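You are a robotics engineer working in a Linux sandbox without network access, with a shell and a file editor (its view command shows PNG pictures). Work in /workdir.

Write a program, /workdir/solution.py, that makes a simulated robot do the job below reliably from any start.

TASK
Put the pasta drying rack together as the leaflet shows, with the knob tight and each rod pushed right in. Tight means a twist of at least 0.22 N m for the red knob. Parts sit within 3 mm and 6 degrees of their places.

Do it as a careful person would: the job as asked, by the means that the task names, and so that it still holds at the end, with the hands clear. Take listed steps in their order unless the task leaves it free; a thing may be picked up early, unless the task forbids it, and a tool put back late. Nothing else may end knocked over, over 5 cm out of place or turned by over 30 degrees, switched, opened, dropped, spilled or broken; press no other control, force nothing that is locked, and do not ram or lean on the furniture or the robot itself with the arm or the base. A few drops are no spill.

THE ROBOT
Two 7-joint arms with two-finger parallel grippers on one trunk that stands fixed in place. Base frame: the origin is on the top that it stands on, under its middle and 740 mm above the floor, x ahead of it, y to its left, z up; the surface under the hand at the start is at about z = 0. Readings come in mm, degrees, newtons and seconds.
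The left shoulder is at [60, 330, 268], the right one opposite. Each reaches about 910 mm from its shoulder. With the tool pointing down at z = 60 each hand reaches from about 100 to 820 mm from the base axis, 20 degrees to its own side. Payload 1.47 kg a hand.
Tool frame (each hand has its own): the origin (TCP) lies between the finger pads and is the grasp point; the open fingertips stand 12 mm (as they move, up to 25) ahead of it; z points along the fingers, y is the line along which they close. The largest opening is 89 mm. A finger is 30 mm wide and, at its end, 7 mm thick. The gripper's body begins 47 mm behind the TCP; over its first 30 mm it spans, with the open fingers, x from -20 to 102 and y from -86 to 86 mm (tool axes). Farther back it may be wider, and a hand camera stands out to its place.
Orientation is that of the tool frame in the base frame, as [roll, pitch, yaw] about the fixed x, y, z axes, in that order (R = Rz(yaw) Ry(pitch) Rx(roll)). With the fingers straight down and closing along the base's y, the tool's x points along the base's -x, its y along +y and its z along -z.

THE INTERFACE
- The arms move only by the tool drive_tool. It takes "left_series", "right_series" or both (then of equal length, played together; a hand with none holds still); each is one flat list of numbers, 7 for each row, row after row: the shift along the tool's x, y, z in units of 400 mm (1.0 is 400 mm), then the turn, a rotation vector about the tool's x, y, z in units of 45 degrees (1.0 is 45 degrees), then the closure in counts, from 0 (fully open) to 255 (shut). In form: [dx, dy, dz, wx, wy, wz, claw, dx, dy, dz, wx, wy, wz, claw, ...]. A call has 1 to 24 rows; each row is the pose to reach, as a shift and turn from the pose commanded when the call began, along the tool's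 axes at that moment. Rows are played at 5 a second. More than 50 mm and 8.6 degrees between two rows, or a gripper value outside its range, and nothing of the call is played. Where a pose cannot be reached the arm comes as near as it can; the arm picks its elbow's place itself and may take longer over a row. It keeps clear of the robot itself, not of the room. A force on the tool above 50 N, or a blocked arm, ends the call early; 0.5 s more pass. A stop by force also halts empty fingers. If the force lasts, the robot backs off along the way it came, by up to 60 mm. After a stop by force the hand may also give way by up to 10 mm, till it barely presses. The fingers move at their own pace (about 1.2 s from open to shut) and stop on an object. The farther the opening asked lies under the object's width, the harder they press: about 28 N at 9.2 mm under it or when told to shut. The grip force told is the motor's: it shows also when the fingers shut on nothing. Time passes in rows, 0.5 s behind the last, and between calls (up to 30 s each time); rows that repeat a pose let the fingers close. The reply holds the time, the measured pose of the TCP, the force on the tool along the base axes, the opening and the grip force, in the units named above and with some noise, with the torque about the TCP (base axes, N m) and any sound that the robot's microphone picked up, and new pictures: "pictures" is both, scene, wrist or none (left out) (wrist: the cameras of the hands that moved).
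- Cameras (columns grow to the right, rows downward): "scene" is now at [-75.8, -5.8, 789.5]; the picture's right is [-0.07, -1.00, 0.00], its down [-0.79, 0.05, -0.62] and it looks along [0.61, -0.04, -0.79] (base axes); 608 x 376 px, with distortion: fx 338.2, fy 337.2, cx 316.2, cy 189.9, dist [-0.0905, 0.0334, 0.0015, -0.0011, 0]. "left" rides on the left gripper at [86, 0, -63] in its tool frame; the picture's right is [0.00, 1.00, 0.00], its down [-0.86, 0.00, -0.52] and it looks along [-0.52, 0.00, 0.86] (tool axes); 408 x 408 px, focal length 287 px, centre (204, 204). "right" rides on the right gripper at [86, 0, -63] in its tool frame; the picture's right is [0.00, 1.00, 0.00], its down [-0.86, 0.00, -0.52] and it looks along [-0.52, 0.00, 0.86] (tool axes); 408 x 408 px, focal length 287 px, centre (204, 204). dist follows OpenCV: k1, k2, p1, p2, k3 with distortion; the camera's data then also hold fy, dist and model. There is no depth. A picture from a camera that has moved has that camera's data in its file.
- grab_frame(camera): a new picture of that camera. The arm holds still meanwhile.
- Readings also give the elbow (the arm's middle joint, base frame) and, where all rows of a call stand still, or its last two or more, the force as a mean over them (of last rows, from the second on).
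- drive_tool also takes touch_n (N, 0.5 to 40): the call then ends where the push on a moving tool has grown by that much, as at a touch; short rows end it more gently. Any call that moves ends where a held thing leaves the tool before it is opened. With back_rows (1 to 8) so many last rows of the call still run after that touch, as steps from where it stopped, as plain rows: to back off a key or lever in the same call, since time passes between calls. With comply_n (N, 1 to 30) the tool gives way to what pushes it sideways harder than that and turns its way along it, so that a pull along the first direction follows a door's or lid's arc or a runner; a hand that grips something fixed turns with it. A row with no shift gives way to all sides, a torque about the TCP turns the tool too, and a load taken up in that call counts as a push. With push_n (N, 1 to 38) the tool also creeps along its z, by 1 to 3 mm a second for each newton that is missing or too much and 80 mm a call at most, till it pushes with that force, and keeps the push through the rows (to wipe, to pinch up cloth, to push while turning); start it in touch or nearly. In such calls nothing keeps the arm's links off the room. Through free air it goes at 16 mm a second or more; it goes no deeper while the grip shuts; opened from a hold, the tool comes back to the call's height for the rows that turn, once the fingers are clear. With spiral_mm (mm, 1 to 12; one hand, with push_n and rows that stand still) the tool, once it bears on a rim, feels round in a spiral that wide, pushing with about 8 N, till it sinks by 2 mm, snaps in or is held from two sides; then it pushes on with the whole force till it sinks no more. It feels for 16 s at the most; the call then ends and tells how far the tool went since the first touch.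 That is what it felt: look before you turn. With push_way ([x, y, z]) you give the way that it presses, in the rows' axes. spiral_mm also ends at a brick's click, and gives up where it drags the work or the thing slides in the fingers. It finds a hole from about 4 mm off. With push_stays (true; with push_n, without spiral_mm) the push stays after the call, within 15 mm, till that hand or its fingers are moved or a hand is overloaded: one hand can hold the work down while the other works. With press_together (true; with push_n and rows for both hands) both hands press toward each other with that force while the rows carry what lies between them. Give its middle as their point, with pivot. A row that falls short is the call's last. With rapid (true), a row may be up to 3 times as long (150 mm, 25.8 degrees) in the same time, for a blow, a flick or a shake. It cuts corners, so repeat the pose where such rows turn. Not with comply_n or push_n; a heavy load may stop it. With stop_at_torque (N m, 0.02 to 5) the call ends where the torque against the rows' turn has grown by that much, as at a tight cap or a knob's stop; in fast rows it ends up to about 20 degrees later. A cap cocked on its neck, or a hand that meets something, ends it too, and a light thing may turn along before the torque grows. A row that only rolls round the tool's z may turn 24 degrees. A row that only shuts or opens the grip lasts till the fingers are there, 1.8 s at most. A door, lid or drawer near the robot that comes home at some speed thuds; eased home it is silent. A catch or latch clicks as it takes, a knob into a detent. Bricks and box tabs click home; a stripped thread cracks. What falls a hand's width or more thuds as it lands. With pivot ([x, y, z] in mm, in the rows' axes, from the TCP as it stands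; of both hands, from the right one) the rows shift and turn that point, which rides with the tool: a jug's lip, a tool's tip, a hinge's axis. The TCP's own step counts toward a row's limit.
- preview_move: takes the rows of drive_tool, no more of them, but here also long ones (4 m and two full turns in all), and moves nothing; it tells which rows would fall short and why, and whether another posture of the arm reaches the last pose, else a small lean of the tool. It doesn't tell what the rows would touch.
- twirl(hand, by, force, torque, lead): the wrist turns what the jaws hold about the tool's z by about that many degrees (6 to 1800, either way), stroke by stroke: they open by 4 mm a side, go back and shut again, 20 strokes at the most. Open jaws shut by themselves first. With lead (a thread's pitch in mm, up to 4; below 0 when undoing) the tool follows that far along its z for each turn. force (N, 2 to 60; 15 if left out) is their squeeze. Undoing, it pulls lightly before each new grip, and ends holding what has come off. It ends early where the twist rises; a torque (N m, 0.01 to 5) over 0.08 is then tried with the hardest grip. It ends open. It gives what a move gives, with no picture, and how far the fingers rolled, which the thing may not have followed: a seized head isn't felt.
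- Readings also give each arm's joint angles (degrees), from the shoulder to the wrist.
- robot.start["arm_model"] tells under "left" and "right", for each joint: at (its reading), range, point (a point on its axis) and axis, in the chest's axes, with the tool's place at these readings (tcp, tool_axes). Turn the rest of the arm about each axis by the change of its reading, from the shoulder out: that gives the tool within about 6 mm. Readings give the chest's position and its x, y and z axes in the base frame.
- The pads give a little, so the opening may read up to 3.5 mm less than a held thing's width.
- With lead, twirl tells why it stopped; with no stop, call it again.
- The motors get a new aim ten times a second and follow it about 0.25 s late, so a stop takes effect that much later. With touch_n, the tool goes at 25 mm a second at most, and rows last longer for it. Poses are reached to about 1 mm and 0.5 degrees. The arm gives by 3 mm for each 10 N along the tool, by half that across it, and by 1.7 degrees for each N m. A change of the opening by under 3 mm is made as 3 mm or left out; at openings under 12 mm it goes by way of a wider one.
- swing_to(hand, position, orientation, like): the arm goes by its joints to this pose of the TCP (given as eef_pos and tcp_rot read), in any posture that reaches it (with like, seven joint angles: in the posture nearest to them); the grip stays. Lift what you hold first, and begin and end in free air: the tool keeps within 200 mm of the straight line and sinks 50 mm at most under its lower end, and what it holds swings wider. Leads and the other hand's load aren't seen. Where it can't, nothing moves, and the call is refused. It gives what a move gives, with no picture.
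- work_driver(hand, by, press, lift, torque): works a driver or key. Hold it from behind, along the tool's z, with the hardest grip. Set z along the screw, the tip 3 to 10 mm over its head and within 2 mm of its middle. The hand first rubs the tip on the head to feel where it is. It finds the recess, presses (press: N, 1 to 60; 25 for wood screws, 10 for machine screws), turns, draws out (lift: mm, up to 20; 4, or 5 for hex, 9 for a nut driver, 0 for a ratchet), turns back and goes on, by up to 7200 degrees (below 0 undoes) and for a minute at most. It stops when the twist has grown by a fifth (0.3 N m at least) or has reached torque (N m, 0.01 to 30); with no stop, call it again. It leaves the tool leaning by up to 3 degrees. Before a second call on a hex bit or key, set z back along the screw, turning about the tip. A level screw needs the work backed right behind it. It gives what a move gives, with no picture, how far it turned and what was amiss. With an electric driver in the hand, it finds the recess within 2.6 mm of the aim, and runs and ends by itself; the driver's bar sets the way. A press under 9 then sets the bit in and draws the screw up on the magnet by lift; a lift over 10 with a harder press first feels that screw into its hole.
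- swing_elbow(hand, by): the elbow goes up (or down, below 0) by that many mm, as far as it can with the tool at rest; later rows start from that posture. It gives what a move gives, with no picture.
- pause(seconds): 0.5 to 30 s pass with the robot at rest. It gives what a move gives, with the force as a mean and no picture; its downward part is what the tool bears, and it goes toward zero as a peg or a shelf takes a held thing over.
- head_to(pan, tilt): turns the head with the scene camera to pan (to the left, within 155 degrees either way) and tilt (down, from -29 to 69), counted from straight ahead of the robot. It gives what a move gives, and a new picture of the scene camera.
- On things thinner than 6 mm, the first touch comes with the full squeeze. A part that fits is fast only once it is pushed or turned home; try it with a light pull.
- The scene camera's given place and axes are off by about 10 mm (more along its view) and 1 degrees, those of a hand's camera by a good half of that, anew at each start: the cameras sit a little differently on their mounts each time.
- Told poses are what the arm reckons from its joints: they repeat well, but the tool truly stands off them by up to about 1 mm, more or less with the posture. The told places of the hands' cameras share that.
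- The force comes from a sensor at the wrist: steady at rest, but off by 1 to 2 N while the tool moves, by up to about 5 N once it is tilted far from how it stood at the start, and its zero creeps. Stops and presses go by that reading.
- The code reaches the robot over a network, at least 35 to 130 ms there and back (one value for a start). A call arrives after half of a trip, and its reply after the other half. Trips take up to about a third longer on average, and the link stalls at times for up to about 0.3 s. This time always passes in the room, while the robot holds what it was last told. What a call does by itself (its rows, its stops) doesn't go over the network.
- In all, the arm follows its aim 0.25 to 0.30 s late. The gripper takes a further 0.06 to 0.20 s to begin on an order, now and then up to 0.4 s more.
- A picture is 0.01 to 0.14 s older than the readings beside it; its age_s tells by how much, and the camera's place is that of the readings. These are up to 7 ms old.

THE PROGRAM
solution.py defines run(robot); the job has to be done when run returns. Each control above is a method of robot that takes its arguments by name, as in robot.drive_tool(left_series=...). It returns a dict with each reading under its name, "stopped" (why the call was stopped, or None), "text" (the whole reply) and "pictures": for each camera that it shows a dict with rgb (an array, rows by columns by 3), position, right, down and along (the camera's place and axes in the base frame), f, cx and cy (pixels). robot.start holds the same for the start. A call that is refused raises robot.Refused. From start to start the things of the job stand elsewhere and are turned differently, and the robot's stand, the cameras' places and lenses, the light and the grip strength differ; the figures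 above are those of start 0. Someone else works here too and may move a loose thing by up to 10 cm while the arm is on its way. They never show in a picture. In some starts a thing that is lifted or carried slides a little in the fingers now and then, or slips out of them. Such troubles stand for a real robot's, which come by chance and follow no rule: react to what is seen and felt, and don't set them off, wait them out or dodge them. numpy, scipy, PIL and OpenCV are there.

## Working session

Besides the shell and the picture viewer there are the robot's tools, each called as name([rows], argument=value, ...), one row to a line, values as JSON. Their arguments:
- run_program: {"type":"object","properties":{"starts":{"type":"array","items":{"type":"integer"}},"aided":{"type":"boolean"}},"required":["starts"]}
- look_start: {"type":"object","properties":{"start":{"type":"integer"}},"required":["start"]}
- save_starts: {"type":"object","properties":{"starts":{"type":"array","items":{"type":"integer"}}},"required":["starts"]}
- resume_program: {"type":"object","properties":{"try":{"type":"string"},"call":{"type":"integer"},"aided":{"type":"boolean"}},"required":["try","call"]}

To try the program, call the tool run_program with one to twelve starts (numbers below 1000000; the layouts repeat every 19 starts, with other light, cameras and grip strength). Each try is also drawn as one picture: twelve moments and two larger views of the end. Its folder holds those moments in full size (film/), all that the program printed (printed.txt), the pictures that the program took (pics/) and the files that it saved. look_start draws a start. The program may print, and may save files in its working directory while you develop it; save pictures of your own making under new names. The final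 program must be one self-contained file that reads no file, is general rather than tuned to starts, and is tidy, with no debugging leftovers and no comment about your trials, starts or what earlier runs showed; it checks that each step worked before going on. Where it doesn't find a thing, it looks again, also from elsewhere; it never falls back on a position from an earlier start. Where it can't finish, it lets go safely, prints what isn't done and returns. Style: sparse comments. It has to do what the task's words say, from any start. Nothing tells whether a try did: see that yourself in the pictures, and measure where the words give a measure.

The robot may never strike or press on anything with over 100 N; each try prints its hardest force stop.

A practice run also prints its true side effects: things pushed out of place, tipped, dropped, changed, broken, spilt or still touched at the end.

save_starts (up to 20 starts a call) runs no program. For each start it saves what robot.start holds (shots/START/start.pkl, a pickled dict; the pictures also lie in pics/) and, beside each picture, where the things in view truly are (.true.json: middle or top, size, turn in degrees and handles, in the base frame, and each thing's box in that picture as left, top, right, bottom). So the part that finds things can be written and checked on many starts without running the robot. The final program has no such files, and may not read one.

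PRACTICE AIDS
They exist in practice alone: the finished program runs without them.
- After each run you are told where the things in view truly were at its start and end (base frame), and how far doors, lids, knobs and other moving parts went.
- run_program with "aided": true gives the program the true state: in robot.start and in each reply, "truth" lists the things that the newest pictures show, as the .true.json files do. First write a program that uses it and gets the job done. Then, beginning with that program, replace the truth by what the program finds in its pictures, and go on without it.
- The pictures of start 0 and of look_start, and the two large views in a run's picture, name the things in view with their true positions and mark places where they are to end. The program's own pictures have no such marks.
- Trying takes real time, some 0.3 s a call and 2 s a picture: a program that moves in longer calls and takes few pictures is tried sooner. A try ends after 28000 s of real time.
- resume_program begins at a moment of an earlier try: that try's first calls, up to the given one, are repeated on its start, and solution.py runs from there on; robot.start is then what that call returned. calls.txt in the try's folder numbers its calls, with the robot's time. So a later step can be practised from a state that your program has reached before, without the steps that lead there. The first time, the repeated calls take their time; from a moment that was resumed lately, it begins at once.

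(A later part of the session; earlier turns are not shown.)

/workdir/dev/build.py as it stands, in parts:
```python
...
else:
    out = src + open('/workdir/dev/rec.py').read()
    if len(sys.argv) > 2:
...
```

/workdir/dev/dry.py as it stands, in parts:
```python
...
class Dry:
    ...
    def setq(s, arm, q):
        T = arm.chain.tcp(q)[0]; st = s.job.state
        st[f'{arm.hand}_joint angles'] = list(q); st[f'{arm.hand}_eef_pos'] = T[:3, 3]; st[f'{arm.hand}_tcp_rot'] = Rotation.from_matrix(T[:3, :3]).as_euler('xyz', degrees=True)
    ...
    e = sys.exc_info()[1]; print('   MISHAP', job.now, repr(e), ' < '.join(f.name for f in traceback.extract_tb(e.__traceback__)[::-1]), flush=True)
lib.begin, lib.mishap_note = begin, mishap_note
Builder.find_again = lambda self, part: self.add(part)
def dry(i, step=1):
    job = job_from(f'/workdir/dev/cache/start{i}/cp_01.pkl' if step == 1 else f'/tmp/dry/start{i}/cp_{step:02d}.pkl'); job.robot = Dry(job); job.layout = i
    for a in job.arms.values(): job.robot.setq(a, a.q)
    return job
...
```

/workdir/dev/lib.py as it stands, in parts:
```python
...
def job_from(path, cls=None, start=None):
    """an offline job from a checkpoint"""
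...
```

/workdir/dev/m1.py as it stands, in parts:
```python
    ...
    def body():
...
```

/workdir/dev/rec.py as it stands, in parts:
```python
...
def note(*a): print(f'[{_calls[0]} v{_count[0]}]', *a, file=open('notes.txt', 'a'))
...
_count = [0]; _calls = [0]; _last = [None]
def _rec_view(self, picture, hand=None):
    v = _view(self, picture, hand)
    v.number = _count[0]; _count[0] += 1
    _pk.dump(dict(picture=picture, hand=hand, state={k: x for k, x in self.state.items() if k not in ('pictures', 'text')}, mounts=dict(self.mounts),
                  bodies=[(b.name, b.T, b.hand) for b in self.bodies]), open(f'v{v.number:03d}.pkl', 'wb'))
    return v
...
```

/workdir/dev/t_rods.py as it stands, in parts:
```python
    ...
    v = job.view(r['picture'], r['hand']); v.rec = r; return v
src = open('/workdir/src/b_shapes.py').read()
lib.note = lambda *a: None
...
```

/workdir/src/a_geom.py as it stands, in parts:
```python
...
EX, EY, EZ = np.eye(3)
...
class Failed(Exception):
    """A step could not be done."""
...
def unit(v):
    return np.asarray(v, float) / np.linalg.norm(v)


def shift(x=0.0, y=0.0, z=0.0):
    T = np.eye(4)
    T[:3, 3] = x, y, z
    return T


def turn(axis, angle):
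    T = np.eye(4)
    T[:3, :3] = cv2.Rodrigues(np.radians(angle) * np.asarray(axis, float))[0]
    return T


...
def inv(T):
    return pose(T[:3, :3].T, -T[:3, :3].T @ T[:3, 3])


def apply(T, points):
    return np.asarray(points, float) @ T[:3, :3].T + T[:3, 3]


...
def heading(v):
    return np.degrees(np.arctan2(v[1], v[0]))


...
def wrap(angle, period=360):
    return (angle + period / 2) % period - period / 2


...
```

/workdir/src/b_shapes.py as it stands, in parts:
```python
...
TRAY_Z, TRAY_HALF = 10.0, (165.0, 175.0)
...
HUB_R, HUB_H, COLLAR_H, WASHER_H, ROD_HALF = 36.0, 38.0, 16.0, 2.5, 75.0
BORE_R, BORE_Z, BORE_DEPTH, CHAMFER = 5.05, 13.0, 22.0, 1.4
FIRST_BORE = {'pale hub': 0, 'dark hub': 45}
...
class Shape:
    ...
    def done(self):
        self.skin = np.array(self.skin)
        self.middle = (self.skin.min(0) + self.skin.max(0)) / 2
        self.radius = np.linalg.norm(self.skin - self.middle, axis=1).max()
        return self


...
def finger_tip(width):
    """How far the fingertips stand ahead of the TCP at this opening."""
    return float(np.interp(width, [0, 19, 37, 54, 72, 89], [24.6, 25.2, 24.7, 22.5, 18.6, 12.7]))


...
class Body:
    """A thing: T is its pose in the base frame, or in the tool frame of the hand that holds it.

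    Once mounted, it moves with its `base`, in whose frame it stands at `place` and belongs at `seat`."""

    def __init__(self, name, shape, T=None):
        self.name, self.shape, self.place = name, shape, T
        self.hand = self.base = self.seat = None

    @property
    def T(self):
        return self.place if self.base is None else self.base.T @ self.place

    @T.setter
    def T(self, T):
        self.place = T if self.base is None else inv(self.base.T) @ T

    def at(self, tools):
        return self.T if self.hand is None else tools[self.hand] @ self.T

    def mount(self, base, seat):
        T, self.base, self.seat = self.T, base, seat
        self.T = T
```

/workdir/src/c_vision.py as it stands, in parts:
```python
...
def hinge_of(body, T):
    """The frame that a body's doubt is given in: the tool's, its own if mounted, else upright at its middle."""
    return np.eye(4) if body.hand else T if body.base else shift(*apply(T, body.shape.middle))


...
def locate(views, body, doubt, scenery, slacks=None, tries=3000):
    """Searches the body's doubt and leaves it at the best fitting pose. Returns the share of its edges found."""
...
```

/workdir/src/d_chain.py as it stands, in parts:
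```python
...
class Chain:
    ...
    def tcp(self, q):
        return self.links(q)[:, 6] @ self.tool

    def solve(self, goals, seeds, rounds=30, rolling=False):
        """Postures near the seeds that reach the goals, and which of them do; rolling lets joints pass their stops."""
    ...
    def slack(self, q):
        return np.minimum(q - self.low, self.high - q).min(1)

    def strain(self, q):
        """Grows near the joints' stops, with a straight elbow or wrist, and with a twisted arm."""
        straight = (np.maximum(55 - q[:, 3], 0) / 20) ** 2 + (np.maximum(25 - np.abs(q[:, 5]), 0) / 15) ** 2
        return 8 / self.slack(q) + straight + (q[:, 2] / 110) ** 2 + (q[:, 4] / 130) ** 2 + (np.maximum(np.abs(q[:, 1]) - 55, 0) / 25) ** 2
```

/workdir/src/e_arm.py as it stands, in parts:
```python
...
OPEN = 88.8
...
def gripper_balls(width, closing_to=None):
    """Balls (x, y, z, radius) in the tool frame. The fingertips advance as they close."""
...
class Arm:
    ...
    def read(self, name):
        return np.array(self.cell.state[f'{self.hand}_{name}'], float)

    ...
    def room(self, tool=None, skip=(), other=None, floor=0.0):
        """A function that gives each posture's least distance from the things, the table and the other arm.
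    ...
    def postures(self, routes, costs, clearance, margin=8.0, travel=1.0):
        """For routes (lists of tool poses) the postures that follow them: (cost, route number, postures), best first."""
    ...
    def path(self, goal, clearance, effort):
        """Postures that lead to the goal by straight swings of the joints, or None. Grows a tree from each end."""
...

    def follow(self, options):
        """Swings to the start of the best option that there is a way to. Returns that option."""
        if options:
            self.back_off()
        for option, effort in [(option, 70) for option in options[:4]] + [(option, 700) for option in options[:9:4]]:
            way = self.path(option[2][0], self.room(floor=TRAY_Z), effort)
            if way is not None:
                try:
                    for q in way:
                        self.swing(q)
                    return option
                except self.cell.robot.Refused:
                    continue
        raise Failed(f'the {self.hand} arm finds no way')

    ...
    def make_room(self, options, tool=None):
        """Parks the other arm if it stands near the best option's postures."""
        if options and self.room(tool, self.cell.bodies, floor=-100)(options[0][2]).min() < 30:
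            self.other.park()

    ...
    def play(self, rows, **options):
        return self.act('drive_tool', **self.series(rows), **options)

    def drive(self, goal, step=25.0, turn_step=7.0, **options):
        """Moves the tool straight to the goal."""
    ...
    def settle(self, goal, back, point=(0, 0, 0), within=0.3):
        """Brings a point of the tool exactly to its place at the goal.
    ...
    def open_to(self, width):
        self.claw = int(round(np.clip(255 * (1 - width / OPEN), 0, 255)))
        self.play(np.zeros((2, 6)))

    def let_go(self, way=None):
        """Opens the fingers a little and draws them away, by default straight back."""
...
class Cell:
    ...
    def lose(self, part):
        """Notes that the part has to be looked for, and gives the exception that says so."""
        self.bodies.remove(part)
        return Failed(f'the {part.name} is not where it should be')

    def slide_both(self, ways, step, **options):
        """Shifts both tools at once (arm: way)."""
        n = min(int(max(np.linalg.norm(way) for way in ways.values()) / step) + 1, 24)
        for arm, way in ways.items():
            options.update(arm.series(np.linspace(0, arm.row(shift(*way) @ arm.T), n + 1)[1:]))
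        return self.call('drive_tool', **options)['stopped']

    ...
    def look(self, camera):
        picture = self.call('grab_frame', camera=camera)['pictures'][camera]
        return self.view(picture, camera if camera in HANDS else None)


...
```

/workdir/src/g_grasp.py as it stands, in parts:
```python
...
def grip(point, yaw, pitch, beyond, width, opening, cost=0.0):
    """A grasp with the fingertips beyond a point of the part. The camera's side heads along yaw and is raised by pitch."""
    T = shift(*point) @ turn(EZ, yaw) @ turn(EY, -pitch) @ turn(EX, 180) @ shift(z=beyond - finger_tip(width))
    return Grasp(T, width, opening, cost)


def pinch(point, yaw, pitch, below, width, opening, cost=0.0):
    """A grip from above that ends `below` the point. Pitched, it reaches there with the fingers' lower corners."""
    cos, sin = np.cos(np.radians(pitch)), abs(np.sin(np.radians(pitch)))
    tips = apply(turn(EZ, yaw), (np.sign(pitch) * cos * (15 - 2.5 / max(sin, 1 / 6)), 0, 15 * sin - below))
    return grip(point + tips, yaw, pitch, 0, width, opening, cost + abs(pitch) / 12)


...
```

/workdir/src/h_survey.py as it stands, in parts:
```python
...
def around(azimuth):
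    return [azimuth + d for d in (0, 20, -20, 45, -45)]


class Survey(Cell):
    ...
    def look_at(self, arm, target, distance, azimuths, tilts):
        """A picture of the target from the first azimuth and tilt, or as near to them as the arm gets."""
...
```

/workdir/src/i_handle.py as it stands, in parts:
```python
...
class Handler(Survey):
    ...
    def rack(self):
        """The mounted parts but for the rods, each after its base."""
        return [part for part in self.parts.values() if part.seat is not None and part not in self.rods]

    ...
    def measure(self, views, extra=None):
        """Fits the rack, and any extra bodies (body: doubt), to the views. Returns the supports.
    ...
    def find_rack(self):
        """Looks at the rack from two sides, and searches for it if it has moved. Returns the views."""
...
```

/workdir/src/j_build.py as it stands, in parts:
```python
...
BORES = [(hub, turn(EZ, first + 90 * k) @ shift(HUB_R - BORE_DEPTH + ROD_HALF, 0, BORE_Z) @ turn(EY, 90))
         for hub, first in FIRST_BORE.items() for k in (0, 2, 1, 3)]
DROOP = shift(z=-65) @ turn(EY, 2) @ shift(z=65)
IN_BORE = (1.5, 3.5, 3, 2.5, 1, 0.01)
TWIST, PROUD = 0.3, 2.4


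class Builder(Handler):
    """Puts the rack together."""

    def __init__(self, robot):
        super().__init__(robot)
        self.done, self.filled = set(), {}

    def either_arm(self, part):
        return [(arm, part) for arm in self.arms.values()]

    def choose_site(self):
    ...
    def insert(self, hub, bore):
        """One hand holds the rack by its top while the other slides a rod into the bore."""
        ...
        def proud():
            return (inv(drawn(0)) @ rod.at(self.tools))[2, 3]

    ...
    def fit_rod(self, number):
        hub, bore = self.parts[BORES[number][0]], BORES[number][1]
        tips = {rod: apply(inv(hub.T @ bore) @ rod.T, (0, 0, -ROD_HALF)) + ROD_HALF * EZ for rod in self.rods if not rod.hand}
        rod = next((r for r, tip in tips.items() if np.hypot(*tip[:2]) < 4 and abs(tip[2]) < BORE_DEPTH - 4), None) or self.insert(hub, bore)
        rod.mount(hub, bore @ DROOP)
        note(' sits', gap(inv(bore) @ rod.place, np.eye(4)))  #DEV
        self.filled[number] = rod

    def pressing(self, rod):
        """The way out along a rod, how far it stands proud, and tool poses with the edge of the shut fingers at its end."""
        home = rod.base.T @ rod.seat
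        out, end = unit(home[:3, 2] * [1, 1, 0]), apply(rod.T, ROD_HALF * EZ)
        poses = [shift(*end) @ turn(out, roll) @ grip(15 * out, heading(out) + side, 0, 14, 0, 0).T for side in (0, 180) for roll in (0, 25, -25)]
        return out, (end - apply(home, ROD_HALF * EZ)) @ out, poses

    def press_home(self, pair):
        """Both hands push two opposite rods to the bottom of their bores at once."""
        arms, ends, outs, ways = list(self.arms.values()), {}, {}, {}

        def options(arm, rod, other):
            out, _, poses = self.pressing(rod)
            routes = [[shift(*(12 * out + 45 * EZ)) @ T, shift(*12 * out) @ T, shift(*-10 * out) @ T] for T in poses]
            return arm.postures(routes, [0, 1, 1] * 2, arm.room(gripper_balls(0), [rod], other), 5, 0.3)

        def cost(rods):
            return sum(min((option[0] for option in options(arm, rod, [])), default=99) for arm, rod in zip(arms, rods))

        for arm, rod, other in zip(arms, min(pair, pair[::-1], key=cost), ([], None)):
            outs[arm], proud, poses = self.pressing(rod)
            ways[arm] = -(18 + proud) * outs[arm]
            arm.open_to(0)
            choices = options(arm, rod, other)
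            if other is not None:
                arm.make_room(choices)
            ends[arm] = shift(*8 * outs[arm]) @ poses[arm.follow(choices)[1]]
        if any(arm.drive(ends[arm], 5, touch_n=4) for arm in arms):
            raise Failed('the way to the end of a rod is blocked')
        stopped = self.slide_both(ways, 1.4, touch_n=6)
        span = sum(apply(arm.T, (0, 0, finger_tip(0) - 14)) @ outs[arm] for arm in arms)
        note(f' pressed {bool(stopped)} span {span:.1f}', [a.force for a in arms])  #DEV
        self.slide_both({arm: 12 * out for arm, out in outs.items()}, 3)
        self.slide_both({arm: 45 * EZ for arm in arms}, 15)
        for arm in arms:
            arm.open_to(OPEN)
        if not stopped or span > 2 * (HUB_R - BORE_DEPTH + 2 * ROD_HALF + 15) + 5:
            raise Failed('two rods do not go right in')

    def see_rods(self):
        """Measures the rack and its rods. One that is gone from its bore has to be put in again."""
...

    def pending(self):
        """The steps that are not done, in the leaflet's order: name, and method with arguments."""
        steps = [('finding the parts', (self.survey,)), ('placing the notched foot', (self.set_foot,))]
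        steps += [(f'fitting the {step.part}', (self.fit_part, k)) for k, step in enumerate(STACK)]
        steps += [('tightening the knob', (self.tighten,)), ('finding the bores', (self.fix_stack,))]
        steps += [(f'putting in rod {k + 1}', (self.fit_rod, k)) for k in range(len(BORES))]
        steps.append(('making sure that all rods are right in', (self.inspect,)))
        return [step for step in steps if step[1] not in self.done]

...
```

```bash
cd /workdir; python3 - <<'E'
def sub(p,a,b):
    s=open(p).read(); assert s.count(a)==1,(p,a,s.count(a)); open(p,'w').write(s.replace(a,b))
# refusal fallback
p='src/e_arm.py'
sub(p,'''    def follow(self, options):''','''    def edge_towards(self, goal):
        """Where a swing is refused: drives the tool a third of that way, as far as the arm stays clear."""
        clearance = self.room(floor=TRAY_Z)
        need = min(clearance(self.q[None])[0] - 1.5, 22)
        for T in self.chain.tcp(np.linspace(self.q, goal, 19)[1:7]):
            q, good = self.chain.solve(T, self.q)
            if not good[0] or self.chain.slack(q)[0] < 7 or clearance(q)[0] < need or self.drive(T):
                break

    def follow(self, options):''')
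sub(p,'''                except self.cell.robot.Refused:
                    continue
''','''                except self.cell.robot.Refused:
                    self.edge_towards(q)
''')
p='src/d_chain.py'
sub(p,'''        """Grows near the joints' stops, with a straight elbow or wrist, and with a twisted arm."""
        straight = (np.maximum(55 - q[:, 3], 0) / 20) ** 2 + (np.maximum(25 - np.abs(q[:, 5]), 0) / 15) ** 2
        return 8 / self.slack(q) + straight + (q[:, 2] / 110) ** 2 + (q[:, 4] / 130) ** 2 + (np.maximum(np.abs(q[:, 1]) - 55, 0) / 25) ** 2
''','''        """Grows near the joints' stops, with a straight elbow, a straight or back-bent wrist, and a twisted arm."""
        straight = (np.maximum(55 - q[:, 3], 0) / 20) ** 2 + (np.maximum(25 - np.abs(q[:, 5]), 0) / 15) ** 2 + (q[:, 5] < 0)
        twisted = (q[:, 2] / 110) ** 2 + (q[:, 4] / 130) ** 2 + (np.maximum(np.abs(q[:, 1]) - 55, 0) / 25) ** 2
        return 8 / self.slack(q) + straight + twisted
''')
# pivot of a mounted rod
p='src/b_shapes.py'
sub(p,'''    Once mounted, it moves with its `base`, in whose frame it stands at `place` and belongs at `seat`."""
''','''    Once mounted, it moves with its `base`, in whose frame it stands at `place` and belongs at `seat`,
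    and its play is about its `pivot`."""
''')
sub(p,'''        self.name, self.shape, self.place = name, shape, T
''','''        self.name, self.shape, self.place, self.pivot = name, shape, T, np.eye(4)
''')
sub(p,'''    def mount(self, base, seat):
        T, self.base, self.seat = self.T, base, seat
''','''    def mount(self, base, seat, pivot=np.eye(4)):
        T, self.base, self.seat, self.pivot = self.T, base, seat, pivot
''')
p='src/c_vision.py'
sub(p,"its own if mounted, else","its pivot if mounted, else")
sub(p,"else T if body.base else","else T @ body.pivot if body.base else")
p='src/g_grasp.py'
s=open(p).read()+'''# Round the outer end of a rod in its bore.
FORKS = [g._replace(T=turn(EY, -90) @ g.T) for g in (pinch((56, 0, 0), yaw, pitch, 9, 11, 32) for yaw in (0, 180) for pitch in (0, 20, -20, 40))]
'''
open(p,'w').write(s)
p='src/j_build.py'
sub(p,'''DROOP = shift(z=-65) @ turn(EY, 2) @ shift(z=65)
IN_BORE = (1.5, 3.5, 3, 2.5, 1, 0.01)
TWIST, PROUD = 0.3, 2.4
''','''# A rod has play in its bore: it droops, and may stand askew or proud.
PIVOT = shift(z=-65)
DROOP = PIVOT @ turn(EY, 2.1) @ inv(PIVOT)
NEAR_BORE, IN_BORE = (1.5, 1.5, 3, 2.5, 1, 0.01), (0.4, 0.3, 3, 1.0, 0.5, 0.01)
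TWIST, PROUD, ASKEW = 0.3, 2.0, 0.7
''')
sub(p,"rod.mount(hub, bore @ DROOP)","rod.mount(hub, bore @ DROOP, PIVOT)")
s=open(p).read(); a=s.index("    def pressing(self, rod):"); b=s.index("    def pending(self):")
s=s[:a]+'''    def pressing(self, rod):
        """The way out along a rod, the slant of the push, and tool poses with the edge of the shut fingers at its end.

        Pushed straight, a drooping rod wedges; so the push also carries its end towards the bore's axis."""
        bore, end = rod.base.T @ rod.seat @ inv(DROOP), apply(rod.T, ROD_HALF * EZ)
        out = unit(bore[:3, 2] * [1, 1, 0])
        slant = out + np.cross(out, np.cross(end - bore[:3, 3], out)) / 12
        poses = [shift(*end) @ turn(out, roll) @ grip(15 * out, heading(out) + side, 0, 14, 0, 0).T
                 for side in (0, 180) for roll in (0, 25, -25)]
        return out, slant, poses

    def press_home(self, pair):
        """Both hands push two opposite rods to the bottom of their bores at once."""
        arms, ends, outs, ways = list(self.arms.values()), {}, {}, {}

        def options(arm, rod, other):
            out, slant, poses = self.pressing(rod)
            routes = [[shift(*(12 * out + 45 * EZ)) @ T, shift(*8 * slant) @ T, shift(*-10 * slant) @ T] for T in poses]
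            return arm.postures(routes, [0, 1, 1] * 2, arm.room(gripper_balls(0), [rod], other), 5, 0.3)

        def cost(rods):
            return sum(min((option[0] for option in options(arm, rod, [])), default=99) for arm, rod in zip(arms, rods))

        for arm, rod, other in zip(arms, min(pair, pair[::-1], key=cost), ([], None)):
            outs[arm], slant, poses = self.pressing(rod)
            ways[arm] = -(18 + off_seat(rod)[2]) * slant
            arm.open_to(0)
            choices = options(arm, rod, other)
            if other is not None:
                arm.make_room(choices)
            ends[arm] = shift(*8 * slant) @ poses[arm.follow(choices)[1]]
        if any(arm.drive(ends[arm], 5, touch_n=4) for arm in arms):
            raise Failed('the way to the end of a rod is blocked')
        stopped = self.slide_both(ways, 1.4, touch_n=6)
        span = sum(apply(arm.T, (0, 0, finger_tip(0) - 14)) @ outs[arm] for arm in arms)
        note(f' pressed {bool(stopped)} span {span:.1f}', [a.force for a in arms])  #DEV
        pressed(self, pair, outs)  #DEV
        self.slide_both({arm: 12 * out for arm, out in outs.items()}, 3)
        self.slide_both({arm: 45 * EZ for arm in arms}, 15)
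        for arm in arms:
            arm.open_to(OPEN)
        if not stopped or span > 2 * (HUB_R - BORE_DEPTH + 2 * ROD_HALF + 15) + 5:
            raise Failed('two rods do not go right in')

    def straighten(self, rod, views):
        """Closes two fingers round the rod's end, just short of a grip, which swings it into the middle of its play."""
        def tools():
            return [rod.base.T @ rod.seat @ g.T for g in FORKS]

        routes, fork = [[T @ shift(z=-45), T] for T in tools()], FORKS[0]
        plans = [(arm, arm.postures(routes, [g.cost for g in FORKS], arm.room(gripper_balls(fork.opening), [rod], []), 5, 0.3))
                 for arm in self.arms.values()]
        arm, options = min(plans, key=lambda plan: plan[1][0][0] if plan[1] else np.inf)
        arm.make_room(options)
        arm.open_to(fork.opening)
        k = arm.follow(options)[1]
        self.measure([self.look(arm.hand), *views], dict.fromkeys(self.rods, IN_BORE))
        note(f' straighten {rod.name} {arm.hand} {k}', off_seat(rod))  #DEV
        if not arm.drive(tools()[k], 5, touch_n=3):
            arm.settle(tools()[k], -arm.T[:3, 2])
            arm.open_to(fork.width)
        note('  fork', self.state['stopped'], arm.width, arm.force)  #DEV
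        arm.let_go()

    def see_rods(self):
        """Measures the rack and its rods. One that is gone from its bore has to be put in again. Returns the views from above."""
        views, spot = self.find_rack(), apply(self.rack[0].T, (0, 0, 200))
        for arm in self.arms.values():
            views += self.look_at(arm, spot, 290, around(self.ahead - arm.chain.side * 80), (12, 22, 32))
        self.measure(views)
        for number, rod in self.filled.items():
            if locate(views, rod, NEAR_BORE, self.bodies, [(0.5, 0.1)] * len(views), 1000) < 0.4:
                rod.place, rod.base, rod.seat = rod.T, None, None
                self.done.remove((self.fit_rod, number))
                del self.filled[number]
                raise self.lose(rod)
        self.measure(views, dict.fromkeys(self.rods, IN_BORE))
        note(' final proud', np.array([off_seat(rod)[2] for rod in self.filled.values()]), 'askew', np.array([off_seat(rod)[1] for rod in self.filled.values()]))  #DEV
        true_rods(self, views)  #DEV
        return views[-2:]

    def inspect(self):
        views = self.see_rods()
        for k in range(0, len(BORES), 2):
            pair = self.filled[k], self.filled[k + 1]
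            if max(off_seat(rod)[2] for rod in pair) > PROUD:
                self.press_home(pair)
                views = self.see_rods()
        askew = [rod for rod in self.rods if abs(off_seat(rod)[1]) > ASKEW]
        for rod in askew:
            self.straighten(rod, views)
        if askew:
            self.see_rods()

'''+s[b:]
s=s.replace('''

class Builder(Handler):''','''

def off_seat(rod):
    """How far a rod's middle stands from its seat: down, sideways and out."""
    return (inv(rod.seat) @ rod.place)[:3, 3]


class Builder(Handler):''')
open(p,'w').write(s)
open('dev/rec.py','a').write('''
def pressed(job, pair, outs): pass
def true_rods(job, views):
    T = [t for v in views for t in getattr(v, 'truth', [])]; out = []
    for rod in job.filled.values():
        h = [t for t in T if t['name'] == rod.base.name]; c = [t for t in T if t['name'] == 'drying rod' and np.linalg.norm(t['centre'] - rod.T[:3, 3]) < 15]
        if not (h and c): out.append([np.nan] * 3); continue
        v = np.subtract(c[-1]['centre'], h[-1]['centre']); a = np.radians(wrap(heading(v) - h[-1]['yaw'] - FIRST_BORE[rod.base.name], 90)); r = np.hypot(*v[:2])
        out.append([r * np.cos(a) - 89, r * np.sin(a), v[2] + 6])
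    if T: note('  true proud', np.array(out)[:, 0], 'askew', np.array(out)[:, 1], 'z', np.array(out)[:, 2], 'yaw err', np.array([wrap(heading(job.parts[n].T[:3, 0]) - t['yaw'], 90) for n in FIRST_BORE for t in [t for t in T if t['name'] == n][-1:]]))
''')
sub('dev/rec.py',"v.number = _count[0];","v.truth = self.state.get('truth', []); v.number = _count[0];")
sub('dev/dry.py',"lib.begin, lib.mishap_note = begin, mishap_note","lib.begin, lib.mishap_note = begin, mishap_note\nlib.pressed = lib.true_rods = lambda *a: None")
open('dev/m6.py','w').write('''
_restore = restore
def restore(cls, robot, d):
    job = _restore(cls, robot, d)
    for k, rod in job.filled.items(): rod.mount(rod.base, BORES[k][1] @ DROOP, PIVOT)
    return job
''')
E
cd dev; export OMP_NUM_THREADS=1; cat > /tmp/d.py <<'E'
import sys; sys.path.insert(0,'/workdir/dev')
from dry import *
lib.ASKEW=-1; lib.PROUD=-9
lib.note=lambda *a: print(*a) if a[0].startswith((' straighten',' pressed')) else None
for f in sys.argv[1:]:
    job=job_from(f'/workdir/runs/038_start{f}/cp_19.pkl'); job.robot=Dry(job); job.layout=int(f)
    for a in job.arms.values(): job.robot.setq(a,a.q)
    for k, rod in job.filled.items(): rod.mount(rod.base, BORES[k][1] @ DROOP, PIVOT)
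    t=time.process_time(); job.inspect(); print(f,job.robot.n,time.process_time()-t)
E
timeout 550 python3 /tmp/d.py 51 49 2>&1 | cut -c1-120 | tail -30
```

```text
 pressed True span 359.2 [array([ 0.8,  1.2, -1.3]), array([-0.3,  0. , -0.3])]
 pressed True span 359.7 [array([ 0.8,  1.2, -1.3]), array([-0.3,  0. , -0.3])]
 pressed True span 359.0 [array([ 0.8,  1.2, -1.3]), array([-0.3,  0. , -0.3])]
 pressed True span 359.1 [array([ 0.8,  1.2, -1.3]), array([-0.3,  0. , -0.3])]
 straighten rod 1 left 0 [-0.53 -1.04  1.41]
 straighten rod 2 right 0 [-0.27  0.22  1.64]
 straighten rod 3 right 0 [-0.44 -2.59  1.27]
 straighten rod 4 left 4 [ 0.1  -2.22 -0.12]
 straighten rod 5 right 4 [-0.3  -1.1   1.11]
 straighten rod 6 left 0 [-0.45 -0.85  0.72]
 straighten rod 7 right 0 [-0.14  0.54  1.94]
 straighten rod 8 right 0 [-0.56 -2.38  0.62]
51 130 7.219572747
 pressed True span 360.7 [array([-0.5,  0.2, -0.3]), array([0.2, 1. , 1. ])]
 pressed True span 359.5 [array([-0.5,  0.2, -0.3]), array([0.2, 1. , 1. ])]
 pressed True span 359.3 [array([-0.5,  0.2, -0.3]), array([0.2, 1. , 1. ])]
 pressed True span 359.1 [array([-0.5,  0.2, -0.3]), array([0.2, 1. , 1. ])]
 straighten rod 1 left 0 [0.1  0.22 1.42]
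 straighten rod 2 left 0 [-0.38 -0.68  0.58]
 straighten rod 3 left 0 [-0.37  0.74  0.51]
 straighten rod 4 left 0 [-0.02  0.88  2.04]
 straighten rod 5 left 4 [-0.68 -0.35  0.37]
 straighten rod 6 right 4 [-0.35 -0.38  1.72]
 straighten rod 7 left 0 [-0.52 -0.26 -0.87]
 straighten rod 8 left 0 [-0.15 -0.94  0.41]
49 133 8.683367609000001
```

```bash
cd /workdir; ls; wc -l src/*.py; ls runs | tail -15
```

```text
bak
dev
pics
runs
shots
solution.py
src
start0
    86 src/a_geom.py
   292 src/b_shapes.py
   365 src/c_vision.py
    86 src/d_chain.py
   367 src/e_arm.py
   111 src/f_parts.py
    81 src/g_grasp.py
   196 src/h_survey.py
   292 src/i_handle.py
   384 src/j_build.py
    10 src/z_run.py
  2270 total
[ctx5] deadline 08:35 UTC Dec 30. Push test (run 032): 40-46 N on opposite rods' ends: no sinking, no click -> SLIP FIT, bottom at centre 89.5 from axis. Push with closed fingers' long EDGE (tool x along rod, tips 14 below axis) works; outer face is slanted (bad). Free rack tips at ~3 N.
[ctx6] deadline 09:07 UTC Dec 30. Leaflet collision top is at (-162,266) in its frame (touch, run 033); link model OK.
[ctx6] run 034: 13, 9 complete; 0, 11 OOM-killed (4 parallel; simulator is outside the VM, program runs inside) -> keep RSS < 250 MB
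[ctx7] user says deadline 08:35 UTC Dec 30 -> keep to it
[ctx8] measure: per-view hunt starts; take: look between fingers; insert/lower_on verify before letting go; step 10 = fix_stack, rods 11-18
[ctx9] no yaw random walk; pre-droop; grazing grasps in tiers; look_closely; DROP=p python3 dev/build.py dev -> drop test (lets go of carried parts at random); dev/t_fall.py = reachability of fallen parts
037_start43
037_start44
037_start45
037_start46
038_start47
038_start48
038_start49
038_start50
038_start51
038_start52
038_start53
038_start54
038_start55
038_start56
039_start51
```

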